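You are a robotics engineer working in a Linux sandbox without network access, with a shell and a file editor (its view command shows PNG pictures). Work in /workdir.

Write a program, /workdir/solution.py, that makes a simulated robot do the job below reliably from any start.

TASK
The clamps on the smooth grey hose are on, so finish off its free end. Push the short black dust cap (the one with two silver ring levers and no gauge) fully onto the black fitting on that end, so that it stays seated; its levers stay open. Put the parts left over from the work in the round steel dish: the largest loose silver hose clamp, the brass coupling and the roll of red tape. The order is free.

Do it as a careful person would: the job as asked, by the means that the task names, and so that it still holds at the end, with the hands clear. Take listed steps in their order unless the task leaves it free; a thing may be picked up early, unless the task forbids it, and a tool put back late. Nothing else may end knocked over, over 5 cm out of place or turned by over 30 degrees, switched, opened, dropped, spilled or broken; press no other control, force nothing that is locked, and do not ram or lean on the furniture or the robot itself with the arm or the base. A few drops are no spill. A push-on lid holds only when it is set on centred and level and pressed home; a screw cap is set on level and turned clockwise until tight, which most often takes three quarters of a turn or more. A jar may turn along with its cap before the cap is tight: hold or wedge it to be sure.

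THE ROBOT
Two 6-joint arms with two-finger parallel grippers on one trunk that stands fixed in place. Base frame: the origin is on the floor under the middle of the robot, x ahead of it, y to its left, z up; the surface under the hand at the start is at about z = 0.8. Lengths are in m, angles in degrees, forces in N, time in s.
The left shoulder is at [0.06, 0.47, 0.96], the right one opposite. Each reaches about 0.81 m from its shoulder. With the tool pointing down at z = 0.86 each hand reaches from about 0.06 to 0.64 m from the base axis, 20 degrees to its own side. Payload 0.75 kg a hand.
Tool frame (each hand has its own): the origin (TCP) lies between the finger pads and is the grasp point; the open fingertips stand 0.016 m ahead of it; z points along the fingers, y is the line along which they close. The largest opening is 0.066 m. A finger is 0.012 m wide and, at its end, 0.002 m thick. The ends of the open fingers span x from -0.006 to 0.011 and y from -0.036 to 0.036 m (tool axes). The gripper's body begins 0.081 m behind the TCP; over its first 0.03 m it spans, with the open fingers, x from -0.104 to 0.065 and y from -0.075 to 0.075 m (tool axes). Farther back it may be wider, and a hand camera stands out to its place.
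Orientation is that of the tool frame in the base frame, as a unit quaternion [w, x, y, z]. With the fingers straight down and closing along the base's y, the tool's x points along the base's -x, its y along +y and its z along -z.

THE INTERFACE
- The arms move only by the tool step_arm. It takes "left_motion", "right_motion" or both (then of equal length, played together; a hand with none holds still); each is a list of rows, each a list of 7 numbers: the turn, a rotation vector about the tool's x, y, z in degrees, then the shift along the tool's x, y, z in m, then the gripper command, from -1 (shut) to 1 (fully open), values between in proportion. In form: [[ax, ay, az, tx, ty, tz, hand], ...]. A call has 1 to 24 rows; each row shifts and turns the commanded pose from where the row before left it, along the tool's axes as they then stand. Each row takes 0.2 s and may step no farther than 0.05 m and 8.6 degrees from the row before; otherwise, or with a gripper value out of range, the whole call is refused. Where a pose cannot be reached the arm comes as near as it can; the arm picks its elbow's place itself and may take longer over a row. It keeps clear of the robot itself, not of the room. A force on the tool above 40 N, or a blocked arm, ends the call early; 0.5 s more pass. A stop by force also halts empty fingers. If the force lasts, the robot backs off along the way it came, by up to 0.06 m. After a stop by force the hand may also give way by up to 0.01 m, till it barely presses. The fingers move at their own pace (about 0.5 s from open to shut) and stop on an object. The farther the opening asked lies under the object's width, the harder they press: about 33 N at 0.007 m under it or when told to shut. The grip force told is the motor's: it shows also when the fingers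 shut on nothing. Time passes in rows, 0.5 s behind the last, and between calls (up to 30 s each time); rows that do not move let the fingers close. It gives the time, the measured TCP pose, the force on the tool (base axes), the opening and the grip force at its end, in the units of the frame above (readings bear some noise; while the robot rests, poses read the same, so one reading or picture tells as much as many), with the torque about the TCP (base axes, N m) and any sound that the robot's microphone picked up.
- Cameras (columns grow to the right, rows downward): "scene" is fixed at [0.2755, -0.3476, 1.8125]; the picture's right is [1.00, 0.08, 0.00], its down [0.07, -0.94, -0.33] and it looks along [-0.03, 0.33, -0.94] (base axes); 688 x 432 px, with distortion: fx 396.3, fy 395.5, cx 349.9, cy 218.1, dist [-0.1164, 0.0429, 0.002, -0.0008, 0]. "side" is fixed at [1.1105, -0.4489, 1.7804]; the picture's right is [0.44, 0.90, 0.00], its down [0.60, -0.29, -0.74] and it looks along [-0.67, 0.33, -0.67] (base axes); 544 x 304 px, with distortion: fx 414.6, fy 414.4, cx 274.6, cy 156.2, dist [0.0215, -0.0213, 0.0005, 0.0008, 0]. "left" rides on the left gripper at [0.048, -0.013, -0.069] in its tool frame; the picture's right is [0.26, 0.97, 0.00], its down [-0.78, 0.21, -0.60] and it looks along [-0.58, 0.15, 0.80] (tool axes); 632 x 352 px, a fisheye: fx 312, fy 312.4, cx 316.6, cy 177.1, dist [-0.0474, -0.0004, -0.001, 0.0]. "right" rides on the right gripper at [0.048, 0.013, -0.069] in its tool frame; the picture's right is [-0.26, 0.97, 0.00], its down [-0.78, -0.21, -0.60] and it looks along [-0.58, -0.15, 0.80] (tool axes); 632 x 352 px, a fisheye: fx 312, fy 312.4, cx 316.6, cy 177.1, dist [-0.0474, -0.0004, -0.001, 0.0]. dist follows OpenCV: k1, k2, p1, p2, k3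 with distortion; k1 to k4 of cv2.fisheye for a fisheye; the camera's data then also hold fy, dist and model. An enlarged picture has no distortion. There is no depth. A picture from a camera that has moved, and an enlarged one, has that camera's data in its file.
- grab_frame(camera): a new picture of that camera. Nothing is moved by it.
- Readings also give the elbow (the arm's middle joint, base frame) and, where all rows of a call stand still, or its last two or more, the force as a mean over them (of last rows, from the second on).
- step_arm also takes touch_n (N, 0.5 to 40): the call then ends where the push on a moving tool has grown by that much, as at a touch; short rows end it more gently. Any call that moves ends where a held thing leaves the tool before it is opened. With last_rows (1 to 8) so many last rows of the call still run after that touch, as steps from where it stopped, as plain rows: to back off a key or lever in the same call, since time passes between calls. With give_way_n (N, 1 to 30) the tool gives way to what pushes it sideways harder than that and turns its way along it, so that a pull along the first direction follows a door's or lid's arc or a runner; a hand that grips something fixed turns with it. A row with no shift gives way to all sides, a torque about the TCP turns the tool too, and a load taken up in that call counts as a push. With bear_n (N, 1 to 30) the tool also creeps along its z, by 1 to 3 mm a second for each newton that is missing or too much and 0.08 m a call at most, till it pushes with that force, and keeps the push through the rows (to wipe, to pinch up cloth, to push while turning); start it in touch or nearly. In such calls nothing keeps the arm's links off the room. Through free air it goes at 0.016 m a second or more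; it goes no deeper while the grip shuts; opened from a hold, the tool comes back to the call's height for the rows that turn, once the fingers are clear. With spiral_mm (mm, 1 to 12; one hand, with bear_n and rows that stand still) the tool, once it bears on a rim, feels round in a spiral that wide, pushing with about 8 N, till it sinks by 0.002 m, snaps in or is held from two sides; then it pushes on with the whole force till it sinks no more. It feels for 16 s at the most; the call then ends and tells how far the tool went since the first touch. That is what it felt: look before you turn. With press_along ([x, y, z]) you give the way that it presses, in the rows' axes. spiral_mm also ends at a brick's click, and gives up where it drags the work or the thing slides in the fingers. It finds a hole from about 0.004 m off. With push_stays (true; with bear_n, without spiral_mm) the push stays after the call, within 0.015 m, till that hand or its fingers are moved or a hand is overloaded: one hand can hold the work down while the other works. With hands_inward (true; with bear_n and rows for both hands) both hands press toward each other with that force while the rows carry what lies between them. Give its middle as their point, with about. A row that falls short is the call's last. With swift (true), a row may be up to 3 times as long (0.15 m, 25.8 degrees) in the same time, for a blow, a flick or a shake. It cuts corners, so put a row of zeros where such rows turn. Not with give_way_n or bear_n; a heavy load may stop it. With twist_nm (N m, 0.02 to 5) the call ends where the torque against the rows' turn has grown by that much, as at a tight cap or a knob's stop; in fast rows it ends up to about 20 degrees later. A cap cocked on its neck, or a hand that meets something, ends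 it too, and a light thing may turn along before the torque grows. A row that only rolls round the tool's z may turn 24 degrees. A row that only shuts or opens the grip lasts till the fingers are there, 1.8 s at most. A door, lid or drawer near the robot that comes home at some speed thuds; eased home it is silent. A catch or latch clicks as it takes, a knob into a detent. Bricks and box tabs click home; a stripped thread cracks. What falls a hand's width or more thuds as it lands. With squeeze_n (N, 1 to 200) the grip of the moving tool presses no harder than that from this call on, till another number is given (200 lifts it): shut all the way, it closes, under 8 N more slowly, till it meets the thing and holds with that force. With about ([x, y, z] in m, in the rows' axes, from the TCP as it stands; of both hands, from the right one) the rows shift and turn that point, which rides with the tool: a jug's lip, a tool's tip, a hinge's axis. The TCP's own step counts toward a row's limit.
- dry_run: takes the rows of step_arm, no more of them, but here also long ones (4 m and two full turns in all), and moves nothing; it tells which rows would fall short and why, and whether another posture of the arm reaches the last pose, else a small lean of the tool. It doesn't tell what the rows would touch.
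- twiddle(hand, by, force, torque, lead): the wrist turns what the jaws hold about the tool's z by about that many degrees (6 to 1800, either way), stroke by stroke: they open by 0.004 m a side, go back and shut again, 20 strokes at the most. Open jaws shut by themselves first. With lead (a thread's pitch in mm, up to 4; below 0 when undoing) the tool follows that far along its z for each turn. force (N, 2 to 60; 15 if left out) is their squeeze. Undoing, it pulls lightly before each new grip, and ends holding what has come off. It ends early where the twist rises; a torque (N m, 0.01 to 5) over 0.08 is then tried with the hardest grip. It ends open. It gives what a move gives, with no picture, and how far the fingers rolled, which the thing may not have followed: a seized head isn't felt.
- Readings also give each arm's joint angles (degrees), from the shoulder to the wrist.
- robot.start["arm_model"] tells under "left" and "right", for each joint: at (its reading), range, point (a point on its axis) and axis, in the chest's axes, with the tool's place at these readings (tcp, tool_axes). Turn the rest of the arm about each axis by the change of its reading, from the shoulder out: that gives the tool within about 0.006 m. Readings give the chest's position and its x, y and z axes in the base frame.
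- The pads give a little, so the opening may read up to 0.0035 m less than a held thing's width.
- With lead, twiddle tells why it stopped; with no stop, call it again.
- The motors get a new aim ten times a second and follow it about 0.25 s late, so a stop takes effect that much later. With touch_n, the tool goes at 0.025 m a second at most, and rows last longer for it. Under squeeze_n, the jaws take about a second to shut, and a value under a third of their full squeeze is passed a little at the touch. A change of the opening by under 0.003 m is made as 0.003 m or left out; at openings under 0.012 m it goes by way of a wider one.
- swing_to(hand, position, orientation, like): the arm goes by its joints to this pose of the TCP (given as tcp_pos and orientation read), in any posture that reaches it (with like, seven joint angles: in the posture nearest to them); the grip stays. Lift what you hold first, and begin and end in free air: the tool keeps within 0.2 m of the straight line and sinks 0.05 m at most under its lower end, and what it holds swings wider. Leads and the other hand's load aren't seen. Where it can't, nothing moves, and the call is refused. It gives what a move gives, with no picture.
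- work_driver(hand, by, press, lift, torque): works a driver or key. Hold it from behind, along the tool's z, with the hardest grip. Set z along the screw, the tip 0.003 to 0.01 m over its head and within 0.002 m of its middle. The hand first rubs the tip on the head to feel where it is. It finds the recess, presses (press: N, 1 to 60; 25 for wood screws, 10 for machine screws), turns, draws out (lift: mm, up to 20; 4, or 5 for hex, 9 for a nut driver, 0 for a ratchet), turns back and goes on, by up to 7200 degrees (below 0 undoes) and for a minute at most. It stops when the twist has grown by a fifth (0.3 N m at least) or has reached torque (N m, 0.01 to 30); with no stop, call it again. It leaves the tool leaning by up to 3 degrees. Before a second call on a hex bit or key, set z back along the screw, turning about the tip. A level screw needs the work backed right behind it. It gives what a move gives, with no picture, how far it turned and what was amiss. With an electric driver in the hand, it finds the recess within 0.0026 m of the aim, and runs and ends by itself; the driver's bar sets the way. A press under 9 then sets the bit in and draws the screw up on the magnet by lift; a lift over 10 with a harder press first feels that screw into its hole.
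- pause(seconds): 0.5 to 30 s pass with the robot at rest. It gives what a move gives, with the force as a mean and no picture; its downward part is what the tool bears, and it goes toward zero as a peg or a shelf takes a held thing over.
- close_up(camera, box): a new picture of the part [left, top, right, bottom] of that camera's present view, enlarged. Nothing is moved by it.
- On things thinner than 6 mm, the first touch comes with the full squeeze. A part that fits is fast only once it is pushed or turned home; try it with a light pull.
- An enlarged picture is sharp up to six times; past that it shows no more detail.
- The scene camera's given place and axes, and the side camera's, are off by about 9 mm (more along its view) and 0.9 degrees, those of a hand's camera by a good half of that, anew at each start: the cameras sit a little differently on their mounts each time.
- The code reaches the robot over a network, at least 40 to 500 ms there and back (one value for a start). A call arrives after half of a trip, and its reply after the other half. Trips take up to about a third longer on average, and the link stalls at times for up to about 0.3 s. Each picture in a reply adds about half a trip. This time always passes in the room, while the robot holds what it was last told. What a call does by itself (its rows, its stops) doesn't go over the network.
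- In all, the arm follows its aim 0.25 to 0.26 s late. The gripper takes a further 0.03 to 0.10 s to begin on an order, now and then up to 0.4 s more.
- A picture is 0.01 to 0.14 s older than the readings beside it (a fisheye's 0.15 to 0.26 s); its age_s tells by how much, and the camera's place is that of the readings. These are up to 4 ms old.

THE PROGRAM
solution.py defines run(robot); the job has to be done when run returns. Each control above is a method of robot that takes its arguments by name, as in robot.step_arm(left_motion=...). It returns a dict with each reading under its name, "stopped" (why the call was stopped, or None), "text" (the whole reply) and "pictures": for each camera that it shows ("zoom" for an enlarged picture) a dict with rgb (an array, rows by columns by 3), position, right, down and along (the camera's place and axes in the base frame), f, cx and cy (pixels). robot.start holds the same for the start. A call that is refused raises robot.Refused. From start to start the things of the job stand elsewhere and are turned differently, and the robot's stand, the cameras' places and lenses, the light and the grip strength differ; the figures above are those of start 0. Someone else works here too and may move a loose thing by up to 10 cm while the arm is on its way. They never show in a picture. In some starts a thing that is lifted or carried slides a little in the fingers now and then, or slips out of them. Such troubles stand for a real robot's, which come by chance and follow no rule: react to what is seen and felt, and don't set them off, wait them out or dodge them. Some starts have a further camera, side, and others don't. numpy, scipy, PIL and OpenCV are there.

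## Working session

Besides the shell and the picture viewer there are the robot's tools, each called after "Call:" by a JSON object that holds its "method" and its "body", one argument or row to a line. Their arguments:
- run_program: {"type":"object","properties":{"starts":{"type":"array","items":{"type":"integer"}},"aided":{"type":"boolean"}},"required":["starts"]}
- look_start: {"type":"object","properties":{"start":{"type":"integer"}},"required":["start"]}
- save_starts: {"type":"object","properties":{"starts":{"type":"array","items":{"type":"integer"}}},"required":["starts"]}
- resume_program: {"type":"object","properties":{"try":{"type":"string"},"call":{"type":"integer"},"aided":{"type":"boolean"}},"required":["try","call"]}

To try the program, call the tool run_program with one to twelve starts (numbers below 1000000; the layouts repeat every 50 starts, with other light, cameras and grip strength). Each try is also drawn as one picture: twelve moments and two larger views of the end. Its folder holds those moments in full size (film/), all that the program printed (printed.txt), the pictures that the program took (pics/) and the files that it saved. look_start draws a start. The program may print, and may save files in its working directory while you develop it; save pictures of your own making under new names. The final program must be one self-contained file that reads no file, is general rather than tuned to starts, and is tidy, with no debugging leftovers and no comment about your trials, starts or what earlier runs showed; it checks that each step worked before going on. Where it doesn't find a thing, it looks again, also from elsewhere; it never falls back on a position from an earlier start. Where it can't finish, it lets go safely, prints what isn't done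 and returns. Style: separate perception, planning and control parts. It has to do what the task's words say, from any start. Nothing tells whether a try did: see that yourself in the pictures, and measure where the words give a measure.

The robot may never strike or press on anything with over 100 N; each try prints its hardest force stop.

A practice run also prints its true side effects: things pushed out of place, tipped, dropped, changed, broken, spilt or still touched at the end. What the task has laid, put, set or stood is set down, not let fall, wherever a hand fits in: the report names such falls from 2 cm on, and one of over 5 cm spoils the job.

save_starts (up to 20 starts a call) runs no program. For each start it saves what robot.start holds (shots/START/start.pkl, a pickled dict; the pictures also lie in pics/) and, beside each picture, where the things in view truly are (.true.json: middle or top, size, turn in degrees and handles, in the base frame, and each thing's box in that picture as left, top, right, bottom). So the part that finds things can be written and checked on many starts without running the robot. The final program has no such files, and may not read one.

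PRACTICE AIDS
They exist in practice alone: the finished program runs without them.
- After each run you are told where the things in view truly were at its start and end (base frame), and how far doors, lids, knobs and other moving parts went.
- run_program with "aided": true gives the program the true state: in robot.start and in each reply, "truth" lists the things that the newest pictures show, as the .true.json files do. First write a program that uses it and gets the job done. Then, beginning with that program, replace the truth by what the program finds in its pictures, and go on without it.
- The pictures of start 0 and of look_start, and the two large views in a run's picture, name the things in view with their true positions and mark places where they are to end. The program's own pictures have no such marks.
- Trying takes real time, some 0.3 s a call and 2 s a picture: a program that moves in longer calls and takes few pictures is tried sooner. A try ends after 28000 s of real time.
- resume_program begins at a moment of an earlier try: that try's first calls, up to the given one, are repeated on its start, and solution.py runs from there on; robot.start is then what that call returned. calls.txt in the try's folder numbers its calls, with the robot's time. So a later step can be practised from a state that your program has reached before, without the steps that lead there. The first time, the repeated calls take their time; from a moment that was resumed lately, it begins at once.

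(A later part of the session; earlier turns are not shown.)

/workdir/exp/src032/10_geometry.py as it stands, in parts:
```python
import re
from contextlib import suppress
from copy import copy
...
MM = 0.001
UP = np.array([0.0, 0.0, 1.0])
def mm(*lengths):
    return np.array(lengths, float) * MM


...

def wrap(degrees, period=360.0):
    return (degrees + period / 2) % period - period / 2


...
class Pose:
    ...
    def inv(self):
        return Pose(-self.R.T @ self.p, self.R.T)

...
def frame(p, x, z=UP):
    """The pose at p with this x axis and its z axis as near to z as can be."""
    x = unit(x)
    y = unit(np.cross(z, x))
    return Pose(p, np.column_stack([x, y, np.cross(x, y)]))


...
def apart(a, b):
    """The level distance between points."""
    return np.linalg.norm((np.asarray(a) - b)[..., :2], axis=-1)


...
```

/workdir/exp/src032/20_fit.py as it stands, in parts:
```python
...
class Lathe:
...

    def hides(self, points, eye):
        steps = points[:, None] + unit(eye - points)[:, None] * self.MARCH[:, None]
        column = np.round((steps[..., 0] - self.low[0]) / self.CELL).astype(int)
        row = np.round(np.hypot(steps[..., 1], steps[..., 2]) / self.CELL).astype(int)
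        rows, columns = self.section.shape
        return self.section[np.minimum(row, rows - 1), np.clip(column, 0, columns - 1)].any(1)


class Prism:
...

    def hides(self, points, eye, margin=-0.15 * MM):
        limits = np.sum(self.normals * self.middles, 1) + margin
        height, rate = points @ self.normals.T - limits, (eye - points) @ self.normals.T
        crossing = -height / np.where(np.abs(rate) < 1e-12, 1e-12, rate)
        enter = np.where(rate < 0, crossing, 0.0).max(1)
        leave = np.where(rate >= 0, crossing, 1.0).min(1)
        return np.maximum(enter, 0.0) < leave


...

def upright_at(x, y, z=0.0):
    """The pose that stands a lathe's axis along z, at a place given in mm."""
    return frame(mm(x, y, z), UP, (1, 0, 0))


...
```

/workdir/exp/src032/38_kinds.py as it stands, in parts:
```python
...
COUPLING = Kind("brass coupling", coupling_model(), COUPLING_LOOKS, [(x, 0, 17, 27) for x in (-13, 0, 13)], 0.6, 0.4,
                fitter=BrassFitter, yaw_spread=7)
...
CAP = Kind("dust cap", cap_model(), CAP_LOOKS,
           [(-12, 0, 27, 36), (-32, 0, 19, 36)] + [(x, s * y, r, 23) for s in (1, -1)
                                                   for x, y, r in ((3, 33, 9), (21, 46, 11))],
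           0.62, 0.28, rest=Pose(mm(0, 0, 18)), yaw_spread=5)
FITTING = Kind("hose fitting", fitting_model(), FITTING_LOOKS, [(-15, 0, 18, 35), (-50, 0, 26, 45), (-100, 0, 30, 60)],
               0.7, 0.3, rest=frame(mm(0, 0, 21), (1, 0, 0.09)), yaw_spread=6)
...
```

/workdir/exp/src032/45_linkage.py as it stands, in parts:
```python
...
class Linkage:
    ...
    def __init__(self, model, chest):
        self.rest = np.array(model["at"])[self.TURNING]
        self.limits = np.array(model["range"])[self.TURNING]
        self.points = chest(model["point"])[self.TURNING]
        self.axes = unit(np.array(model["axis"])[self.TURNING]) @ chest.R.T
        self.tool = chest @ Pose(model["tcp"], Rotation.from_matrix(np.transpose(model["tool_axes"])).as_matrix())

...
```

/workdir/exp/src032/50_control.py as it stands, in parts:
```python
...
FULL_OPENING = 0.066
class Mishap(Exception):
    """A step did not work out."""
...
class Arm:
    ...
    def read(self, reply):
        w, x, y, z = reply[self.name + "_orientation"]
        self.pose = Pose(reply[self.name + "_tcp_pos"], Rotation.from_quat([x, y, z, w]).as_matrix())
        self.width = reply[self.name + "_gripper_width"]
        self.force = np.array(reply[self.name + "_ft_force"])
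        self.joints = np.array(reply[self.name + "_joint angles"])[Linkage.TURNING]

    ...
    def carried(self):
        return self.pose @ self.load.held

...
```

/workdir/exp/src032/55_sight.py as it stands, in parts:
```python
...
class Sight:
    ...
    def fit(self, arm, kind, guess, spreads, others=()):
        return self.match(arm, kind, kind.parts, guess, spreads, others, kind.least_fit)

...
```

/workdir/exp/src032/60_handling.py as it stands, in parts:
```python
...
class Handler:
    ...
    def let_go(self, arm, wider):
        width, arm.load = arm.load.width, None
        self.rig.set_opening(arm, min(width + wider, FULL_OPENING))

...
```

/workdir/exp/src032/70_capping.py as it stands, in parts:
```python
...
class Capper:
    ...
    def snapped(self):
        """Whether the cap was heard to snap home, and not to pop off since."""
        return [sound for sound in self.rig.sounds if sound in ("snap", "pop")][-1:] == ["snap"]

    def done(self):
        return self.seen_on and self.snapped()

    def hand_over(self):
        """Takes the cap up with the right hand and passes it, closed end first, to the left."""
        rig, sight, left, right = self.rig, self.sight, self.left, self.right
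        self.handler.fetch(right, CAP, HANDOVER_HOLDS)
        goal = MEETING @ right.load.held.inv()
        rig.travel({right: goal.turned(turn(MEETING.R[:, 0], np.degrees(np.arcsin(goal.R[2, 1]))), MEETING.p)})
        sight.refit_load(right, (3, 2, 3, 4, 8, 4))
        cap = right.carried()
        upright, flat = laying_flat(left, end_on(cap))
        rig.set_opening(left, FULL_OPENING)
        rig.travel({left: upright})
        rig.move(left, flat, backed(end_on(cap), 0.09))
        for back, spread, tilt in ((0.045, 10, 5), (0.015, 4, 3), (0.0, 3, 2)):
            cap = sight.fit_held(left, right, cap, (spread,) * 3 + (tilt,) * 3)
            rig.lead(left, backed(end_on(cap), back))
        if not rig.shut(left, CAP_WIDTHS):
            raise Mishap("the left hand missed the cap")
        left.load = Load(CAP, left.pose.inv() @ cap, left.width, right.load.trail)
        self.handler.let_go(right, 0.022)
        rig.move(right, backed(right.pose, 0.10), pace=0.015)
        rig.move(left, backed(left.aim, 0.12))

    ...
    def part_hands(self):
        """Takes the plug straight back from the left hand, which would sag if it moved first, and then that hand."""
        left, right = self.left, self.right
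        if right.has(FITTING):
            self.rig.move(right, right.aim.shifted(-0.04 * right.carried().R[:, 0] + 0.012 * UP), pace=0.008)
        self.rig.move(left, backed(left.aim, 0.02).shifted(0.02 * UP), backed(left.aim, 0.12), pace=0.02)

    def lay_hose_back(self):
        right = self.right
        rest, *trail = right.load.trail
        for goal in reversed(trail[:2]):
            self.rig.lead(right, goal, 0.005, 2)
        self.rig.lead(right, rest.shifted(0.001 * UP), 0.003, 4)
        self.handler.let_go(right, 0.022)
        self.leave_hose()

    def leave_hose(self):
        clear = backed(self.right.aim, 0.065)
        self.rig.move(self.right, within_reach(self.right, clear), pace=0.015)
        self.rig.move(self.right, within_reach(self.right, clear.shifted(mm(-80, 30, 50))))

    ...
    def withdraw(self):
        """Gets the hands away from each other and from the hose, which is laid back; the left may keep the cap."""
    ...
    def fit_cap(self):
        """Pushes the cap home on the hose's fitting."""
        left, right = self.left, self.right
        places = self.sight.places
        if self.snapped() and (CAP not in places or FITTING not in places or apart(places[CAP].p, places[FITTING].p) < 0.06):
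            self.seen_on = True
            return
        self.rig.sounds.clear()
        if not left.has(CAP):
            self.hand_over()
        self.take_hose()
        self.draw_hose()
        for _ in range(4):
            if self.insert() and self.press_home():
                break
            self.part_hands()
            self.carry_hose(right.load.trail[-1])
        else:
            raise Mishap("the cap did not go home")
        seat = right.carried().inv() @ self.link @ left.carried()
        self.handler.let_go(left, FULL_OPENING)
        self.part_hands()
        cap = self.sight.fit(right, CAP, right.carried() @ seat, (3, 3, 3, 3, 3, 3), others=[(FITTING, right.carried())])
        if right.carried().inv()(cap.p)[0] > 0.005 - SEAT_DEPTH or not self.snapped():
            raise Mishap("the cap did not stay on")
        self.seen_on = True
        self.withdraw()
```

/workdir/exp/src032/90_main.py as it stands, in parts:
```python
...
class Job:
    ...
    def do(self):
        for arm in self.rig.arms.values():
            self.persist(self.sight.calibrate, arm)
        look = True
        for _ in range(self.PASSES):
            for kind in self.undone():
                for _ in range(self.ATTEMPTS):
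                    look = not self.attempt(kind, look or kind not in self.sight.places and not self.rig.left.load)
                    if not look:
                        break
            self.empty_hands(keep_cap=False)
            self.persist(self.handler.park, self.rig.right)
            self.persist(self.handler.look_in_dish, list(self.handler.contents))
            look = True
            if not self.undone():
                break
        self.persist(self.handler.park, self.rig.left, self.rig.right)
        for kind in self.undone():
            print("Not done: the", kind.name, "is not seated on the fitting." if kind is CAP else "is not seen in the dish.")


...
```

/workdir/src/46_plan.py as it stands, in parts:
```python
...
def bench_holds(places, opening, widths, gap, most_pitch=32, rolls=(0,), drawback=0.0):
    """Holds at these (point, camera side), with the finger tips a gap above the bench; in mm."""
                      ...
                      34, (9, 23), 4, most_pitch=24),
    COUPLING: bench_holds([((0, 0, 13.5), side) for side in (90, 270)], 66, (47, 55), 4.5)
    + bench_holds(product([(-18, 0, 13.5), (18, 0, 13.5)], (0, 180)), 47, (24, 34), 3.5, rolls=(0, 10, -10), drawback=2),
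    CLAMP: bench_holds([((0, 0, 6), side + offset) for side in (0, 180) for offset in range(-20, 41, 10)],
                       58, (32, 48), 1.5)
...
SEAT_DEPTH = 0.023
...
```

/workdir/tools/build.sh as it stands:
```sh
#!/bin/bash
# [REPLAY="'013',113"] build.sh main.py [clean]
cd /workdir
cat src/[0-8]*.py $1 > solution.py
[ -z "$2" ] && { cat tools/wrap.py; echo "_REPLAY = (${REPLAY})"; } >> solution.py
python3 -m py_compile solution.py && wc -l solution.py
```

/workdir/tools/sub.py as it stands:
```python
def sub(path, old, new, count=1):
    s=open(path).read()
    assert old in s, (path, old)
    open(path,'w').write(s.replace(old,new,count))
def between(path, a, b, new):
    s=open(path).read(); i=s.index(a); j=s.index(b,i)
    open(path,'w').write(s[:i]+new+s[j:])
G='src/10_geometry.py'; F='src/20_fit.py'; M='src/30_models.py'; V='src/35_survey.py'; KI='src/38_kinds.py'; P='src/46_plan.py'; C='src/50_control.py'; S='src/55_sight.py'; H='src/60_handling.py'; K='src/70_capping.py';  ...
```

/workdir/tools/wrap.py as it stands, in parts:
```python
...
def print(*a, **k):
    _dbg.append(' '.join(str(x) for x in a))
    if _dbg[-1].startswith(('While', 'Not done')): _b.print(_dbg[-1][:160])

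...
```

```bash
cd /workdir; grep -n "limits" src/*.py tools/wrap.py; python3 - <<'E'
exec(open('tools/sub.py').read())
sub(G,'import re\n','''"""Puts the left-over clamp, coupling and tape in the steel dish and pushes the dust cap onto the hose's fitting.

Perception finds things by their looks from above and then fits solid models to close-ups from the hands' cameras.
Planning chooses holds, places to set things down and the way of the hose's end.
Control moves the arms, checks each step by sight, grip or sound, and tries again after a mishap.
"""

import re
''')
sub(G,'''def wrap(degrees, period=360.0):
    return (degrees + period / 2) % period - period / 2''','''def wrap(degrees):
    return (degrees + 180) % 360 - 180''')
sub(F,'def upright_at(x, y, z=0.0):','def upright_at(x, y):')
sub(F,'frame(mm(x, y, z), UP, (1, 0, 0))','frame(mm(x, y, 0), UP, (1, 0, 0))')
sub(F,'''    def hides(self, points, eye, margin=-0.15 * MM):
        limits = np.sum(self.normals * self.middles, 1) + margin''','''    def hides(self, points, eye):
        limits = np.sum(self.normals * self.middles, 1) - 0.15 * MM''')
sub('src/45_linkage.py','''        self.limits = np.array(model["range"])[self.TURNING]
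''','')
sub(P,'''    COUPLING: bench_holds([((0, 0, 13.5), side) for side in (90, 270)], 66, (47, 55), 4.5)
    + bench_holds(product([(-18, 0, 13.5), (18, 0, 13.5)], (0, 180)), 47, (24, 34), 3.5, rolls=(0, 10, -10), drawback=2),''',
'''    COUPLING: bench_holds([((0, 0, 13.5), side) for side in (90, 270)], 66, (47, 55), 4.5)
    + bench_holds(product([(-18, 0, 13.5), (18, 0, 13.5)], (0, 180)), 47, (24, 34), 3.5,
                  rolls=(0, 10, -10), drawback=2),''')
sub(K,'''        places = self.sight.places
        if self.snapped() and (CAP not in places or FITTING not in places or apart(places[CAP].p, places[FITTING].p) < 0.06):
            self.seen_on = True
            return
''','''        if self.snapped() and not self.lies_apart():
            self.seen_on = True
            return
''')
sub(K,'''    def done(self):
''','''    def lies_apart(self):
        """Whether the cap was last seen on the bench away from the fitting."""
        places = self.sight.places
        return CAP in places and FITTING in places and apart(places[CAP].p, places[FITTING].p) > 0.06

    def done(self):
''')
sub(K,'''        seat = right.carried().inv() @ self.link @ left.carried()
        self.handler.let_go(left, FULL_OPENING)
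        self.part_hands()
        cap = self.sight.fit(right, CAP, right.carried() @ seat, (3, 3, 3, 3, 3, 3), others=[(FITTING, right.carried())])
        if right.carried().inv()(cap.p)[0] > 0.005 - SEAT_DEPTH or not self.snapped():
            raise Mishap("the cap did not stay on")
        self.seen_on = True
        self.withdraw()''','''        self.release_cap()
        self.withdraw()''')
sub(K,'''    def lay_hose_back(self):''','''    def release_cap(self):
        """Lets the cap go, and looks whether it stays seated by itself."""
        seat = self.right.carried().inv() @ self.link @ self.left.carried()
        self.handler.let_go(self.left, FULL_OPENING)
        self.part_hands()
        plug = self.right.carried()
        cap = self.sight.fit(self.right, CAP, plug @ seat, (3, 3, 3, 3, 3, 3), others=[(FITTING, plug)])
        if plug.inv()(cap.p)[0] > 0.005 - SEAT_DEPTH or not self.snapped():
            raise Mishap("the cap did not stay on")
        self.seen_on = True

    def lay_hose_back(self):''')
sub(K,'''        self.handler.let_go(right, 0.022)
        self.leave_hose()''','''        self.handler.let_go(right, 0.016)
        self.leave_hose()''')
sub(J,'''            print("Not done: the", kind.name, "is not seated on the fitting." if kind is CAP else "is not seen in the dish.")''',
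'''            print(f"Not done: the {kind.name} is not", "seated on the fitting." if kind is CAP else "seen in the dish.")''')
E
awk 'length>120 {print FILENAME":"FNR": "length}' src/*.py; tools/build.sh src/90_main.py; ls runs | sed 's/.*_start//' | sort -n | uniq | tr '\n' ' '; echo; ls runs | grep -E '^03[0-3]' | sed 's/.*_start//' | awk '{print $1%50}' | sort -n | uniq | tr '\n' ' '
```

```text
src/20_fit.py:90:        limits = np.sum(self.normals * self.middles, 1) + margin
src/20_fit.py:91:        height, rate = points @ self.normals.T - limits, (eye - points) @ self.normals.T
src/45_linkage.py:15:        self.limits = np.array(model["range"])[self.TURNING]
2025 solution.py
0 1 3 4 6 7 8 9 10 12 13 15 16 20 23 24 25 28 29 33 34 36 50 52 55 61 63 64 66 67 70 73 75 81 83 84 
0 2 3 4 5 8 11 12 13 14 15 16 17 20 23 25 29 31 33 34 
```

Call:
{"method": "run_program", "body": {
  "starts": [118,119,121,122,126,127,130,132,135,137,138,139]
}}

```text
start 118: the program ran to its end; ended at 791 s after 573 calls; force stops 1, the hardest at 40 N; side effects: none; picture: runs/034_start118/film.png
truly, at the start (base frame, m): wide hose clamp middle [0.451, 0.085, 0.805], turned 65.0 degrees; steel parts dish middle [0.346, 0.281, 0.821], turned -116.0 degrees; cam adapter middle [0.478, -0.28, 0.817], turned -132.0 degrees; brass coupling middle [0.309, 0.071, 0.814], turned 151.0 degrees; insulating tape middle [0.268, -0.059, 0.809], turned -132.0 degrees; dust cap second cam lever middle [0.341, -0.054, 0.818], turned to 125.0 degrees (shut 0.0, open 125.0); dust cap middle [0.369, -0.02, 0.818], turned 90.0 degrees; dust cap first cam lever middle [0.341, 0.015, 0.818], turned to 125.0 degrees (shut 0.0, open 125.0); rear clamp screw middle [0.484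, -0.309, 0.827], turned to 0.0 degrees (shut 0.0, open 1980.0); wide clamp screw middle [0.448, 0.109, 0.805], turned to -0.0 degrees (shut 0.0, open 720.0); nut driver middle [0.528, 0.022, 0.816], turned 94.0 degrees; outlet hose middle [0.608, -0.268, 0.847]; gauge coupler first cam lever middle [0.509, 0.241, 0.818], turned to 0.0 degrees (shut 0.0, open 125.0); test valve lever middle [0.516, 0.315, 0.845], turned to 0.0 degrees (shut 0.0, open 90.0); gauge coupler middle [0.532, 0.29, 0.827], turned -177.0 degrees; timber offcut middle [0.64, -0.264, 0.818], turned 90.0 degrees
truly, at the end (base frame, m): wide hose clamp middle [0.32, 0.252, 0.819], turned 168.0 degrees; steel parts dish middle [0.332, 0.289, 0.821], turned -119.0 degrees; cam adapter middle [0.481, -0.296, 0.817], turned -127.0 degrees; brass coupling middle [0.357, 0.298, 0.828], turned -111.0 degrees; insulating tape middle [0.308, 0.307, 0.823], turned -143.0 degrees; wide clamp screw middle [0.297, 0.244, 0.819], turned to 0.0 degrees (shut 0.0, open 720.0); rear clamp screw middle [0.49, -0.324, 0.828], turned to 0.0 degrees (shut 0.0, open 1980.0); test valve lever middle [0.516, 0.315, 0.845], turned to 0.0 degrees (shut 0.0, open 90.0); gauge coupler middle [0.532, 0.29, 0.827], turned -177.0 degrees; gauge coupler first cam lever middle [0.509, 0.241, 0.818], turned to 0.0 degrees (shut 0.0, open 125.0); dust cap middle [0.289, 0.112, 0.818], turned -138.0 degrees; dust cap second cam lever middle [0.333, 0.114, 0.818], turned to 125.0 degrees (shut 0.0, open 125.0); outlet hose middle [0.611, -0.272, 0.848]; gauge coupler second cam lever middle [0.56, 0.243, 0.818], turned to 0.0 degrees (shut 0.0, open 125.0)
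truly, parts that move: dust cap second cam lever turns from 0 (shut) to 125 (open) degrees: 125 at the start, 125 to 125 on the way, 125 at the end; dust cap first cam lever turns from 0 (shut) to 125 (open) degrees: 125 at the start, 124.9 to 125 on the way, 125 at the end; rear clamp screw turns from 0 (shut) to 1980 (open) degrees: 0 at the start, 0 to 0 on the way, 0 at the end; wide clamp screw turns from 0 (shut) to 720 (open) degrees: -0 at the start, -0 to -0 on the way, 0 at the end; gauge coupler first cam lever turns from 0 (shut) to 125 (open) degrees: 0 at the start, 0 to 0 on the way, 0 at the end; test valve lever turns from 0 (shut) to 90 (open) degrees: 0 at the start, 0 to 0 on the way, 0 at the end; gauge coupler second cam lever turns from 0 (shut) to 125 (open) degrees: 0 at the start, 0 to 0 on the way, 0 at the end; gauge needle turns from 0 (shut) to 270 (open) degrees: 0 at the start, 0 to 0 on the way, 0 at the end
While dealing with the red tape: stopped in row 2 (left hand): the force on the tool passed its limit at 40 N (the readings are from after the stop); the comman
While dealing with the dust cap: the right hand lost sight of the dust cap.
While dealing with the dust cap: the right hand lost sight of the dust cap.
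While dealing with the dust cap: the right hand lost sight of the dust cap.
While dealing with the dust cap: the right hand lost sight of the dust cap.
While dealing with the dust cap: the right hand lost sight of the dust cap.
While dealing with the dust cap: the right hand lost sight of the dust cap.
Not done: the dust cap is not seated on the fitting.

start 119: the program ran to its end; ended at 304 s after 217 calls; force stops 0; side effects: none; picture: runs/034_start119/film.png
truly, at the start (base frame, m): wide hose clamp middle [0.455, 0.015, 0.805], turned 176.0 degrees; steel parts dish middle [0.379, 0.229, 0.821], turned -152.0 degrees; cam adapter middle [0.478, -0.331, 0.817], turned -132.0 degrees; brass coupling middle [0.304, 0.027, 0.814], turned -128.0 degrees; insulating tape middle [0.26, -0.081, 0.809], turned -87.0 degrees; dust cap first cam lever middle [0.341, -0.036, 0.818], turned to 125.0 degrees (shut 0.0, open 125.0); dust cap second cam lever middle [0.341, -0.104, 0.818], turned to 125.0 degrees (shut 0.0, open 125.0); dust cap middle [0.369, -0.07, 0.818], turned 90.0 degrees; wide clamp screw middle [0.434, 0.005, 0.805], turned to -0.0 degrees (shut 0.0, open 720.0); gauge coupler first cam lever middle [0.509, 0.191, 0.818], turned to 0.0 degrees (shut 0.0, open 125.0); nut driver middle [0.528, -0.028, 0.816], turned 94.0 degrees; test valve lever middle [0.516, 0.265, 0.845], turned to 0.0 degrees (shut 0.0, open 90.0); rear clamp screw middle [0.484, -0.359, 0.827], turned to 0.0 degrees (shut 0.0, open 1980.0); gauge coupler middle [0.532, 0.24, 0.827], turned -177.0 degrees; gauge coupler second cam lever middle [0.56, 0.193, 0.818], turned to 0.0 degrees (shut 0.0, open 125.0); outlet hose middle [0.608, -0.318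, 0.847]
truly, at the end (base frame, m): wide hose clamp middle [0.361, 0.2, 0.819], turned 90.0 degrees; steel parts dish middle [0.379, 0.23, 0.821], turned -150.0 degrees; cam adapter middle [0.476, -0.335, 0.817], turned -130.0 degrees; brass coupling middle [0.407, 0.225, 0.828], turned -109.0 degrees; insulating tape middle [0.365, 0.257, 0.823], turned -81.0 degrees; dust cap first cam lever middle [0.454, -0.354, 0.826], turned to 125.0 degrees (shut 0.0, open 125.0); rear clamp screw middle [0.483, -0.363, 0.828], turned to 0.0 degrees (shut 0.0, open 1980.0); dust cap middle [0.454, -0.31, 0.821], turned -130.0 degrees; wide clamp screw middle [0.349, 0.22, 0.819], turned to 0.0 degrees (shut 0.0, open 720.0); dust cap second cam lever middle [0.498, -0.302, 0.815], turned to 125.0 degrees (shut 0.0, open 125.0); test valve lever middle [0.516, 0.265, 0.845], turned to 0.0 degrees (shut 0.0, open 90.0); outlet hose middle [0.607, -0.319, 0.848]; gauge coupler middle [0.532, 0.24, 0.827], turned -177.0 degrees; gauge coupler first cam lever middle [0.509, 0.191, 0.818], turned to 0.0 degrees (shut 0.0, open 125.0); timber offcut middle [0.64, -0.314, 0.818], turned 90.0 degrees
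truly, parts that move: dust cap first cam lever turns from 0 (shut) to 125 (open) degrees: 125 at the start, 125 to 125 on the way, 125 at the end; dust cap second cam lever turns from 0 (shut) to 125 (open) degrees: 125 at the start, 125 to 125 on the way, 125 at the end; wide clamp screw turns from 0 (shut) to 720 (open) degrees: -0 at the start, -0 to -0 on the way, 0 at the end; gauge coupler first cam lever turns from 0 (shut) to 125 (open) degrees: 0 at the start, 0 to 0 on the way, 0 at the end; test valve lever turns from 0 (shut) to 90 (open) degrees: 0 at the start, 0 to 0 on the way, 0 at the end; rear clamp screw turns from 0 (shut) to 1980 (open) degrees: 0 at the start, 0 to 0 on the way, 0 at the end; gauge coupler second cam lever turns from 0 (shut) to 125 (open) degrees: 0 at the start, 0 to 0 on the way, 0 at the end; gauge needle turns from 0 (shut) to 270 (open) degrees: 0 at the start, 0 to 0 on the way, 0 at the end

start 121: the program ran to its end; ended at 493 s after 315 calls; force stops 0; side effects: none; picture: runs/034_start121/film.png
truly, at the start (base frame, m): wide hose clamp middle [0.442, 0.033, 0.805], turned -164.0 degrees; steel parts dish middle [0.367, 0.237, 0.821], turned 175.0 degrees; cam adapter middle [0.478, -0.281, 0.817], turned -132.0 degrees; brass coupling middle [0.286, 0.057, 0.814], turned -4.0 degrees; insulating tape middle [0.275, -0.185, 0.809], turned -142.0 degrees; dust cap second cam lever middle [0.341, -0.054, 0.818], turned to 125.0 degrees (shut 0.0, open 125.0); dust cap middle [0.369, -0.02, 0.818], turned 90.0 degrees; dust cap first cam lever middle [0.341, 0.014, 0.818], turned to 125.0 degrees (shut 0.0, open 125.0); wide clamp screw middle [0.426, 0.015, 0.805], turned to -0.0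 degrees (shut 0.0, open 720.0); rear clamp screw middle [0.484, -0.309, 0.827], turned to 0.0 degrees (shut 0.0, open 1980.0); nut driver middle [0.528, 0.022, 0.816], turned 94.0 degrees; outlet hose middle [0.608, -0.268, 0.847]; gauge coupler first cam lever middle [0.509, 0.241, 0.818], turned to 0.0 degrees (shut 0.0, open 125.0); timber offcut middle [0.64, -0.264, 0.818], turned 90.0 degrees; test valve lever middle [0.516, 0.315, 0.845], turned to 0.0 degrees (shut 0.0, open 90.0); gauge coupler middle [0.532, 0.29, 0.827], turned -177.0 degrees
truly, at the end (base frame, m): wide hose clamp middle [0.376, 0.229, 0.828], turned 136.0 degrees; steel parts dish middle [0.368, 0.237, 0.821], turned 175.0 degrees; cam adapter middle [0.477, -0.288, 0.817], turned -129.0 degrees; brass coupling middle [0.413, 0.23, 0.828], turned 84.0 degrees; insulating tape middle [0.344, 0.26, 0.83], turned -93.0 degrees; dust cap first cam lever middle [0.456, -0.308, 0.828], turned to 125.0 degrees (shut 0.0, open 125.0); rear clamp screw middle [0.485, -0.316, 0.828], turned to 0.0 degrees (shut 0.0, open 1980.0); battery plug middle [0.585, 0.587, 0.893], turned 90.0 degrees; test valve lever middle [0.516, 0.315, 0.845], turned to 0.0 degrees (shut 0.0, open 90.0); dust cap middle [0.455, -0.264, 0.821], turned -129.0 degrees; pump rocker switch middle [0.581, 0.644, 0.869], turned to -12.0 degrees (shut -12.0, open 12.0); gauge coupler middle [0.532, 0.29, 0.827], turned -177.0 degrees; dust cap second cam lever middle [0.498, -0.255, 0.814], turned to 125.0 degrees (shut 0.0, open 125.0); worn rubber gasket middle [0.605, 0.5, 0.802], turned 90.0 degrees; gauge coupler first cam lever middle [0.509, 0.241, 0.818], turned to 0.0 degrees (shut 0.0, open 125.0); battery isolator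 knob middle [0.58, 0.711, 0.877], turned to 0.0 degrees (shut 0.0, open 90.0)
truly, parts that move: dust cap second cam lever turns from 0 (shut) to 125 (open) degrees: 125 at the start, 125 to 125 on the way, 125 at the end; dust cap first cam lever turns from 0 (shut) to 125 (open) degrees: 125 at the start, 125 to 125 on the way, 125 at the end; wide clamp screw turns from 0 (shut) to 720 (open) degrees: -0 at the start, -0 to -0 on the way, 0 at the end; rear clamp screw turns from 0 (shut) to 1980 (open) degrees: 0 at the start, 0 to 0 on the way, 0 at the end; gauge coupler first cam lever turns from 0 (shut) to 125 (open) degrees: 0 at the start, 0 to 0 on the way, 0 at the end; test valve lever turns from 0 (shut) to 90 (open) degrees: 0 at the start, 0 to 0 on the way, 0 at the end; pump rocker switch turns from -12 (shut) to 12 (open) degrees: -12 at the start, -12 to -12 on the way, -12 at the end; battery isolator knob turns from 0 (shut) to 90 (open) degrees: 0 at the start, 0 to 0 on the way, 0 at the end
While dealing with the wide clamp: the wide clamp is not seen in the dish.
While dealing with the wide clamp: the wide clamp is not seen in the dish.
While dealing with the wide clamp: the wide clamp is not seen in the dish.

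start 122: the program ran to its end; ended at 328 s after 200 calls; force stops 0; side effects: none; picture: runs/034_start122/film.png
truly, at the start (base frame, m): wide hose clamp middle [0.403, 0.112, 0.805], turned 29.0 degrees; steel parts dish middle [0.38, 0.319, 0.821], turned -55.0 degrees; cam adapter middle [0.478, -0.231, 0.817], turned -132.0 degrees; brass coupling middle [0.267, 0.132, 0.814], turned -111.0 degrees; insulating tape middle [0.356, -0.057, 0.809], turned 99.0 degrees; wide clamp screw middle [0.416, 0.133, 0.805], turned to -0.0 degrees (shut 0.0, open 720.0); dust cap second cam lever middle [0.341, -0.004, 0.818], turned to 125.0 degrees (shut 0.0, open 125.0); dust cap first cam lever middle [0.341, 0.064, 0.818], turned to 125.0 degrees (shut 0.0, open 125.0); gauge coupler first cam lever middle [0.509, 0.291, 0.818], turned to 0.0 degrees (shut 0.0, open 125.0); dust cap middle [0.369, 0.03, 0.818], turned 90.0 degrees; test valve lever middle [0.516, 0.365, 0.845], turned to 0.0 degrees (shut 0.0, open 90.0); nut driver middle [0.528, 0.072, 0.816], turned 94.0 degrees; gauge coupler middle [0.532, 0.34, 0.827], turned -177.0 degrees; gauge coupler second cam lever middle [0.56, 0.293, 0.818], turned to 0.0 degrees (shut 0.0, open 125.0); rear clamp screw middle [0.484, -0.259, 0.827], turned to 0.0 degrees (shut 0.0, open 1980.0); hose clamp middle [0.622, 0.41, 0.809], turned -170.0 degrees
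truly, at the end (base frame, m): wide hose clamp middle [0.359, 0.29, 0.819], turned -110.0 degrees; steel parts dish middle [0.38, 0.319, 0.821], turned -55.0 degrees; cam adapter middle [0.477, -0.238, 0.817], turned -129.0 degrees; brass coupling middle [0.406, 0.307, 0.828], turned -107.0 degrees; insulating tape middle [0.367, 0.346, 0.823], turned 80.0 degrees; test valve lever middle [0.516, 0.365, 0.845], turned to 0.0 degrees (shut 0.0, open 90.0); battery plug middle [0.585, 0.637, 0.893], turned 90.0 degrees; dust cap first cam lever middle [0.455, -0.258, 0.827], turned to 125.0 degrees (shut 0.0, open 125.0); gauge coupler middle [0.532, 0.34, 0.827], turned -177.0 degrees; rear clamp screw middle [0.485, -0.266, 0.828], turned to 0.0 degrees (shut 0.0, open 1980.0); gauge coupler first cam lever middle [0.509, 0.291, 0.818], turned to 0.0 degrees (shut 0.0, open 125.0); pump rocker switch middle [0.581, 0.694, 0.869], turned to -12.0 degrees (shut -12.0, open 12.0); dust cap middle [0.455, -0.214, 0.821], turned -129.0 degrees; worn rubber gasket middle [0.605, 0.55, 0.802], turned 90.0 degrees; gauge coupler second cam lever middle [0.56, 0.293, 0.818], turned to 0.0 degrees (shut 0.0, open 125.0); hose clamp middle [0.622, 0.41, 0.809], turned -170.0 degrees
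truly, parts that move: wide clamp screw turns from 0 (shut) to 720 (open) degrees: -0 at the start, -0 to -0 on the way, 0 at the end; dust cap second cam lever turns from 0 (shut) to 125 (open) degrees: 125 at the start, 125 to 125 on the way, 125 at the end; dust cap first cam lever turns from 0 (shut) to 125 (open) degrees: 125 at the start, 125 to 125 on the way, 125 at the end; gauge coupler first cam lever turns from 0 (shut) to 125 (open) degrees: 0 at the start, 0 to 0 on the way, 0 at the end; test valve lever turns from 0 (shut) to 90 (open) degrees: 0 at the start, 0 to 0 on the way, 0 at the end; gauge coupler second cam lever turns from 0 (shut) to 125 (open) degrees: 0 at the start, 0 to 0 on the way, 0 at the end; rear clamp screw turns from 0 (shut) to 1980 (open) degrees: 0 at the start, 0 to 0 on the way, 0 at the end; pump rocker switch turns from -12 (shut) to 12 (open) degrees: -12 at the start, -12 to -12 on the way, -12 at the end

start 126: the program ran to its end; ended at 403 s after 222 calls; force stops 0; side effects: none; picture: runs/034_start126/film.png
truly, at the start (base frame, m): wide hose clamp middle [0.406, 0.073, 0.805], turned 119.0 degrees; steel parts dish middle [0.37, 0.287, 0.821], turned -65.0 degrees; cam adapter middle [0.478, -0.281, 0.817], turned -132.0 degrees; brass coupling middle [0.281, 0.118, 0.814], turned -63.0 degrees; insulating tape middle [0.29, -0.037, 0.809], turned 146.0 degrees; dust cap second cam lever middle [0.341, -0.054, 0.818], turned to 125.0 degrees (shut 0.0, open 125.0); dust cap middle [0.369, -0.02, 0.818], turned 90.0 degrees; dust cap first cam lever middle [0.341, 0.014, 0.818], turned to 125.0 degrees (shut 0.0, open 125.0); wide clamp screw middle [0.386, 0.085, 0.805],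 turned to -0.0 degrees (shut 0.0, open 720.0); test valve lever middle [0.516, 0.315, 0.845], turned to 0.0 degrees (shut 0.0, open 90.0); gauge coupler first cam lever middle [0.509, 0.241, 0.818], turned to 0.0 degrees (shut 0.0, open 125.0); gauge coupler middle [0.532, 0.29, 0.827], turned -177.0 degrees; nut driver middle [0.528, 0.022, 0.816], turned 94.0 degrees; gauge coupler second cam lever middle [0.56, 0.243, 0.818], turned to 0.0 degrees (shut 0.0, open 125.0); rear clamp screw middle [0.484, -0.309, 0.827], turned to 0.0 degrees (shut 0.0, open 1980.0); outlet hose middle [0.608, -0.268, 0.847]
truly, at the end (base frame, m): wide hose clamp middle [0.345, 0.266, 0.819], turned 21.0 degrees; steel parts dish middle [0.367, 0.29, 0.821], turned -68.0 degrees; cam adapter middle [0.479, -0.285, 0.817], turned -131.0 degrees; brass coupling middle [0.396, 0.281, 0.828], turned -111.0 degrees; insulating tape middle [0.353, 0.317, 0.823], turned 146.0 degrees; wide clamp screw middle [0.36, 0.285, 0.819], turned to 0.0 degrees (shut 0.0, open 720.0); dust cap first cam lever middle [0.456, -0.304, 0.826], turned to 125.0 degrees (shut 0.0, open 125.0); battery plug middle [0.585, 0.587, 0.893], turned 90.0 degrees; test valve lever middle [0.516, 0.315, 0.845], turned to 0.0 degrees (shut 0.0, open 90.0); dust cap middle [0.457, -0.26, 0.821], turned -131.0 degrees; pump rocker switch middle [0.581, 0.644, 0.869], turned to -12.0 degrees (shut -12.0, open 12.0); gauge coupler middle [0.532, 0.29, 0.827], turned -177.0 degrees; dust cap second cam lever middle [0.5, -0.253, 0.815], turned to 125.0 degrees (shut 0.0, open 125.0); worn rubber gasket middle [0.605, 0.5, 0.802], turned 90.0 degrees; battery isolator knob middle [0.58, 0.711, 0.877], turned to 0.0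 degrees (shut 0.0, open 90.0); gauge coupler first cam lever middle [0.509, 0.241, 0.818], turned to 0.0 degrees (shut 0.0, open 125.0)
truly, parts that move: dust cap second cam lever turns from 0 (shut) to 125 (open) degrees: 125 at the start, 125 to 125 on the way, 125 at the end; dust cap first cam lever turns from 0 (shut) to 125 (open) degrees: 125 at the start, 125 to 125 on the way, 125 at the end; wide clamp screw turns from 0 (shut) to 720 (open) degrees: -0 at the start, -0 to -0 on the way, 0 at the end; test valve lever turns from 0 (shut) to 90 (open) degrees: 0 at the start, 0 to 0 on the way, 0 at the end; gauge coupler first cam lever turns from 0 (shut) to 125 (open) degrees: 0 at the start, 0 to 0 on the way, 0 at the end; gauge coupler second cam lever turns from 0 (shut) to 125 (open) degrees: 0 at the start, 0 to 0 on the way, 0 at the end; rear clamp screw turns from 0 (shut) to 1980 (open) degrees: 0 at the start, 0 to 0.9 on the way, 0.9 at the end; pump rocker switch turns from -12 (shut) to 12 (open) degrees: -12 at the start, -12 to -12 on the way, -12 at the end

start 127: the program ran to its end; ended at 435 s after 252 calls; force stops 1, the hardest at 40 N; side effects: none; picture: runs/034_start127/film.png
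truly, at the start (base frame, m): wide hose clamp middle [0.451, -0.001, 0.805], turned 153.0 degrees; steel parts dish middle [0.382, 0.195, 0.821], turned 142.0 degrees; cam adapter middle [0.478, -0.331, 0.817], turned -132.0 degrees; brass coupling middle [0.315, 0.009, 0.814], turned -120.0 degrees; insulating tape middle [0.26, -0.241, 0.809], turned 174.0 degrees; dust cap first cam lever middle [0.341, -0.036, 0.818], turned to 125.0 degrees (shut 0.0, open 125.0); dust cap second cam lever middle [0.341, -0.104, 0.818], turned to 125.0 degrees (shut 0.0, open 125.0); dust cap middle [0.369, -0.07, 0.818], turned 90.0 degrees; gauge coupler first cam lever middle [0.509, 0.191, 0.818], turned to 0.0 degrees (shut 0.0, open 125.0); nut driver middle [0.528, -0.028, 0.816], turned 94.0 degrees; test valve lever middle [0.516, 0.265, 0.845], turned to 0.0 degrees (shut 0.0, open 90.0); gauge coupler middle [0.532, 0.24, 0.827], turned -177.0 degrees; gauge coupler second cam lever middle [0.56, 0.193, 0.818], turned to 0.0 degrees (shut 0.0, open 125.0); rear clamp screw middle [0.484, -0.359, 0.827], turned to 0.0 degrees (shut 0.0, open 1980.0); pump outlet clamp screw middle [0.634, -0.206, 0.855], turned to 630.0 degrees (shut 0.0, open 720.0); outlet hose middle [0.608, -0.318, 0.847]
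truly, at the end (base frame, m): wide hose clamp middle [0.366, 0.164, 0.819], turned 94.0 degrees; steel parts dish middle [0.382, 0.195, 0.821], turned 142.0 degrees; cam adapter middle [0.477, -0.338, 0.817], turned -129.0 degrees; brass coupling middle [0.41, 0.189, 0.828], turned -111.0 degrees; insulating tape middle [0.365, 0.221, 0.823], turned 175.0 degrees; dust cap first cam lever middle [0.455, -0.358, 0.826], turned to 125.0 degrees (shut 0.0, open 125.0); dust cap middle [0.455, -0.314, 0.821], turned -129.0 degrees; battery plug middle [0.585, 0.537, 0.893], turned 90.0 degrees; pump rocker switch middle [0.581, 0.594, 0.869], turned to -12.0 degrees (shut -12.0, open 12.0); dust cap second cam lever middle [0.499, -0.305, 0.816], turned to 125.0 degrees (shut 0.0, open 125.0); battery isolator knob middle [0.58, 0.661, 0.877], turned to 0.0 degrees (shut 0.0, open 90.0); test valve lever middle [0.516, 0.265, 0.845], turned to 0.0 degrees (shut 0.0, open 90.0); wide clamp screw middle [0.352, 0.183, 0.819], turned to 0.0 degrees (shut 0.0, open 720.0); battery lead middle [0.644, 0.643, 0.987]; worn rubber gasket middle [0.605, 0.45, 0.802], turned 90.0 degrees; outlet hose middle [0.608, -0.32, 0.848]
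truly, parts that move: dust cap first cam lever turns from 0 (shut) to 125 (open) degrees: 125 at the start, 125 to 125 on the way, 125 at the end; dust cap second cam lever turns from 0 (shut) to 125 (open) degrees: 125 at the start, 125 to 125 on the way, 125 at the end; gauge coupler first cam lever turns from 0 (shut) to 125 (open) degrees: 0 at the start, 0 to 0 on the way, 0 at the end; test valve lever turns from 0 (shut) to 90 (open) degrees: 0 at the start, 0 to 0 on the way, 0 at the end; gauge coupler second cam lever turns from 0 (shut) to 125 (open) degrees: 0 at the start, 0 to 0 on the way, 0 at the end; rear clamp screw turns from 0 (shut) to 1980 (open) degrees: 0 at the start, 0 to 3.1 on the way, 3.1 at the end; pump outlet clamp screw turns from 0 (shut) to 720 (open) degrees: 630 at the start, 630 to 630 on the way, 630 at the end; pump rocker switch turns from -12 (shut) to 12 (open) degrees: -12 at the start, -12 to -12 on the way, -12 at the end
While dealing with the red tape: the left hand lost sight of the red tape.

start 130: the program ran to its end; ended at 426 s after 255 calls; force stops 0; side effects: none; picture: runs/034_start130/film.png
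truly, at the start (base frame, m): wide hose clamp middle [0.382, -0.003, 0.805], turned 136.0 degrees; steel parts dish middle [0.353, 0.209, 0.821], turned 176.0 degrees; cam adapter middle [0.478, -0.331, 0.817], turned -132.0 degrees; brass coupling middle [0.248, 0.037, 0.814], turned 90.0 degrees; insulating tape middle [0.335, -0.16, 0.809], turned -140.0 degrees; wide clamp screw middle [0.359, 0.002, 0.805], turned to -0.0 degrees (shut 0.0, open 720.0); dust cap first cam lever middle [0.341, -0.036, 0.818], turned to 125.0 degrees (shut 0.0, open 125.0); dust cap middle [0.369, -0.07, 0.818], turned 90.0 degrees; gauge coupler first cam lever middle [0.509, 0.191, 0.818], turned to 0.0 degrees (shut 0.0, open 125.0); nut driver middle [0.528, -0.028, 0.816], turned 94.0 degrees; dust cap second cam lever middle [0.341, -0.104, 0.818], turned to 125.0 degrees (shut 0.0, open 125.0); test valve lever middle [0.516, 0.265, 0.845], turned to 0.0 degrees (shut 0.0, open 90.0); gauge coupler middle [0.532, 0.24, 0.827], turned -177.0 degrees; gauge coupler second cam lever middle [0.56, 0.193, 0.818], turned to 0.0 degrees (shut 0.0, open 125.0); rear clamp screw middle [0.484, -0.359, 0.827], turned to 0.0 degrees (shut 0.0, open 1980.0); outlet hose middle [0.608, -0.318, 0.847]
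truly, at the end (base frame, m): wide hose clamp middle [0.34, 0.178, 0.819], turned 90.0 degrees; steel parts dish middle [0.353, 0.209, 0.821], turned 176.0 degrees; cam adapter middle [0.478, -0.334, 0.817], turned -131.0 degrees; brass coupling middle [0.386, 0.202, 0.828], turned 70.0 degrees; insulating tape middle [0.343, 0.238, 0.823], turned -137.0 degrees; dust cap first cam lever middle [0.456, -0.354, 0.828], turned to 125.0 degrees (shut 0.0, open 125.0); rear clamp screw middle [0.485, -0.363, 0.828], turned to 0.1 degrees (shut 0.0, open 1980.0); dust cap middle [0.456, -0.31, 0.821], turned -130.0 degrees; battery plug middle [0.585, 0.537, 0.893], turned 90.0 degrees; pump rocker switch middle [0.581, 0.594, 0.869], turned to -12.0 degrees (shut -12.0, open 12.0); dust cap second cam lever middle [0.499, -0.303, 0.813], turned to 125.0 degrees (shut 0.0, open 125.0); wide clamp screw middle [0.327, 0.198, 0.819], turned to 0.0 degrees (shut 0.0, open 720.0); battery isolator knob middle [0.58, 0.661, 0.877], turned to 0.0 degrees (shut 0.0, open 90.0); test valve lever middle [0.516, 0.265, 0.845], turned to 0.0 degrees (shut 0.0, open 90.0); battery lead middle [0.644, 0.643, 0.987]; worn rubber gasket middle [0.605, 0.45, 0.802], turned 90.0 degrees
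truly, parts that move: wide clamp screw turns from 0 (shut) to 720 (open) degrees: -0 at the start, -0 to -0 on the way, 0 at the end; dust cap first cam lever turns from 0 (shut) to 125 (open) degrees: 125 at the start, 125 to 125 on the way, 125 at the end; gauge coupler first cam lever turns from 0 (shut) to 125 (open) degrees: 0 at the start, 0 to 0 on the way, 0 at the end; dust cap second cam lever turns from 0 (shut) to 125 (open) degrees: 125 at the start, 125 to 125 on the way, 125 at the end; test valve lever turns from 0 (shut) to 90 (open) degrees: 0 at the start, 0 to 0 on the way, 0 at the end; gauge coupler second cam lever turns from 0 (shut) to 125 (open) degrees: 0 at the start, 0 to 0 on the way, 0 at the end; rear clamp screw turns from 0 (shut) to 1980 (open) degrees: 0 at the start, 0 to 0.1 on the way, 0.1 at the end; pump rocker switch turns from -12 (shut) to 12 (open) degrees: -12 at the start, -12 to -12 on the way, -12 at the end
While dealing with the brass coupling: the left hand lost sight of the brass coupling.

start 132: the program ran to its end; ended at 422 s after 265 calls; force stops 10, the hardest at 40 N; side effects: none; picture: runs/034_start132/film.png
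truly, at the start (base frame, m): wide hose clamp middle [0.495, 0.065, 0.805], turned -78.0 degrees; steel parts dish middle [0.371, 0.21, 0.821], turned 143.0 degrees; cam adapter middle [0.528, -0.231, 0.817], turned -132.0 degrees; brass coupling middle [0.339, 0.056, 0.814], turned -43.0 degrees; insulating tape middle [0.316, -0.137, 0.809], turned -90.0 degrees; dust cap first cam lever middle [0.391, 0.064, 0.818], turned to 125.0 degrees (shut 0.0, open 125.0); dust cap middle [0.419, 0.03, 0.818], turned 90.0 degrees; dust cap second cam lever middle [0.391, -0.004, 0.818], turned to 125.0 degrees (shut 0.0, open 125.0); nut driver middle [0.578, 0.072, 0.816], turned 94.0 degrees; gauge coupler first cam lever middle [0.559, 0.291, 0.818], turned to 0.0 degrees (shut 0.0, open 125.0); test valve lever middle [0.566, 0.365, 0.845], turned to 0.0 degrees (shut 0.0, open 90.0); gauge coupler middle [0.582, 0.34, 0.827], turned -177.0 degrees; gauge coupler second cam lever middle [0.61, 0.293, 0.818], turned to 0.0 degrees (shut 0.0, open 125.0); outlet hose middle [0.658, -0.218, 0.847]
truly, at the end (base frame, m): wide hose clamp middle [0.363, 0.176, 0.819], turned -116.0 degrees; steel parts dish middle [0.371, 0.21, 0.821], turned 144.0 degrees; cam adapter middle [0.528, -0.238, 0.817], turned -129.0 degrees; brass coupling middle [0.403, 0.221, 0.828], turned 58.0 degrees; insulating tape middle [0.35, 0.231, 0.823], turned -73.0 degrees; test valve lever middle [0.566, 0.365, 0.845], turned to 0.0 degrees (shut 0.0, open 90.0); dust cap first cam lever middle [0.506, -0.259, 0.825], turned to 125.0 degrees (shut 0.0, open 125.0); rear clamp screw middle [0.535, -0.266, 0.828], turned to 0.7 degrees (shut 0.0, open 1980.0); gauge coupler middle [0.582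, 0.34, 0.827], turned -177.0 degrees; battery plug middle [0.635, 0.637, 0.893], turned 90.0 degrees; gauge coupler first cam lever middle [0.559, 0.291, 0.818], turned to 0.0 degrees (shut 0.0, open 125.0); dust cap middle [0.506, -0.214, 0.821], turned -129.0 degrees; wide clamp screw middle [0.365, 0.153, 0.819], turned to 0.0 degrees (shut 0.0, open 720.0); pump rocker switch middle [0.631, 0.694, 0.869], turned to -12.0 degrees (shut -12.0, open 12.0); worn rubber gasket middle [0.655, 0.55, 0.802], turned 90.0 degrees; gauge coupler second cam lever middle [0.61, 0.293, 0.818], turned to 0.0 degrees (shut 0.0, open 125.0)
truly, parts that move: dust cap first cam lever turns from 0 (shut) to 125 (open) degrees: 125 at the start, 125 to 125 on the way, 125 at the end; dust cap second cam lever turns from 0 (shut) to 125 (open) degrees: 125 at the start, 125 to 125 on the way, 125 at the end; gauge coupler first cam lever turns from 0 (shut) to 125 (open) degrees: 0 at the start, 0 to 0 on the way, 0 at the end; test valve lever turns from 0 (shut) to 90 (open) degrees: 0 at the start, 0 to 0 on the way, 0 at the end; gauge coupler second cam lever turns from 0 (shut) to 125 (open) degrees: 0 at the start, 0 to 0 on the way, 0 at the end; pump rocker switch turns from -12 (shut) to 12 (open) degrees: -12 at the start, -12 to -12 on the way, -12 at the end; rear clamp screw turns from 0 (shut) to 1980 (open) degrees: 0 at the start, 0 to 0.7 on the way, 0.7 at the end; wide clamp screw turns from 0 (shut) to 720 (open) degrees: -0 at the start, -0 to -0 on the way, 0 at the end
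While dealing with the brass coupling: the brass coupling slipped out of the left hand.
While dealing with the dust cap: stopped in row 2 (right hand): the force on the tool passed its limit at 40 N (the readings are from after the stop); the comma
While dealing with the dust cap: stopped in row 2 (right hand): the force on the tool passed its limit at 40 N (the readings are from after the stop); the comma

start 135: the program ran to its end; ended at 365 s after 245 calls; force stops 0; side effects: none; picture: runs/034_start135/film.png
truly, at the start (base frame, m): wide hose clamp middle [0.466, 0.041, 0.805], turned -174.0 degrees; steel parts dish middle [0.375, 0.222, 0.821], turned -108.0 degrees; cam adapter middle [0.528, -0.281, 0.817], turned -132.0 degrees; brass coupling middle [0.315, 0.074, 0.814], turned -71.0 degrees; insulating tape middle [0.329, -0.205, 0.809], turned 118.0 degrees; dust cap first cam lever middle [0.391, 0.014, 0.818], turned to 125.0 degrees (shut 0.0, open 125.0); dust cap middle [0.419, -0.02, 0.818], turned 90.0 degrees; dust cap second cam lever middle [0.391, -0.054, 0.818], turned to 125.0 degrees (shut 0.0, open 125.0); nut driver middle [0.578, 0.022, 0.816], turned 94.0 degrees; gauge coupler first cam lever middle [0.559, 0.241, 0.818], turned to 0.0 degrees (shut 0.0, open 125.0); test valve lever middle [0.566, 0.315, 0.845], turned to 0.0 degrees (shut 0.0, open 90.0); gauge coupler middle [0.582, 0.29, 0.827], turned -177.0 degrees; gauge coupler second cam lever middle [0.61, 0.243, 0.818], turned to 0.0 degrees (shut 0.0, open 125.0); rear clamp screw middle [0.534, -0.309, 0.827], turned to 0.0 degrees (shut 0.0, open 1980.0)
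truly, at the end (base frame, m): wide hose clamp middle [0.347, 0.195, 0.819], turned 140.0 degrees; steel parts dish middle [0.375, 0.222, 0.821], turned -108.0 degrees; cam adapter middle [0.527, -0.286, 0.817], turned -130.0 degrees; brass coupling middle [0.401, 0.212, 0.828], turned -112.0 degrees; insulating tape middle [0.355, 0.245, 0.823], turned 153.0 degrees; dust cap first cam lever middle [0.505, -0.306, 0.825], turned to 125.0 degrees (shut 0.0, open 125.0); wide clamp screw middle [0.324, 0.199, 0.819], turned to 0.0 degrees (shut 0.0, open 720.0); dust cap middle [0.505, -0.262, 0.821], turned -130.0 degrees; test valve lever middle [0.566, 0.315, 0.845], turned to 0.0 degrees (shut 0.0, open 90.0); battery plug middle [0.635, 0.587, 0.893], turned 90.0 degrees; pump rocker switch middle [0.631, 0.644, 0.869], turned to -12.0 degrees (shut -12.0, open 12.0); gauge needle middle [0.583, 0.269, 0.855], turned to 0.0 degrees (shut 0.0, open 270.0); dust cap second cam lever middle [0.549, -0.254, 0.817], turned to 125.0 degrees (shut 0.0, open 125.0); gauge coupler middle [0.582, 0.29, 0.827], turned -177.0 degrees; battery isolator knob middle [0.629, 0.711, 0.877], turned to 0.0 degrees (shut 0.0, open 90.0); gauge coupler first cam lever middle [0.559, 0.241, 0.818], turned to 0.0 degrees (shut 0.0, open 125.0)
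truly, parts that move: dust cap first cam lever turns from 0 (shut) to 125 (open) degrees: 125 at the start, 125 to 125 on the way, 125 at the end; dust cap second cam lever turns from 0 (shut) to 125 (open) degrees: 125 at the start, 125 to 125 on the way, 125 at the end; gauge coupler first cam lever turns from 0 (shut) to 125 (open) degrees: 0 at the start, 0 to 0 on the way, 0 at the end; test valve lever turns from 0 (shut) to 90 (open) degrees: 0 at the start, 0 to 0 on the way, 0 at the end; gauge coupler second cam lever turns from 0 (shut) to 125 (open) degrees: 0 at the start, 0 to 0 on the way, 0 at the end; rear clamp screw turns from 0 (shut) to 1980 (open) degrees: 0 at the start, 0 to 0 on the way, 0 at the end; pump rocker switch turns from -12 (shut) to 12 (open) degrees: -12 at the start, -12 to -12 on the way, -12 at the end; battery isolator knob turns from 0 (shut) to 90 (open) degrees: 0 at the start, 0 to 0 on the way, 0 at the end

start 137: the program ran to its end; ended at 321 s after 217 calls; force stops 0; side effects: none; picture: runs/034_start137/film.png
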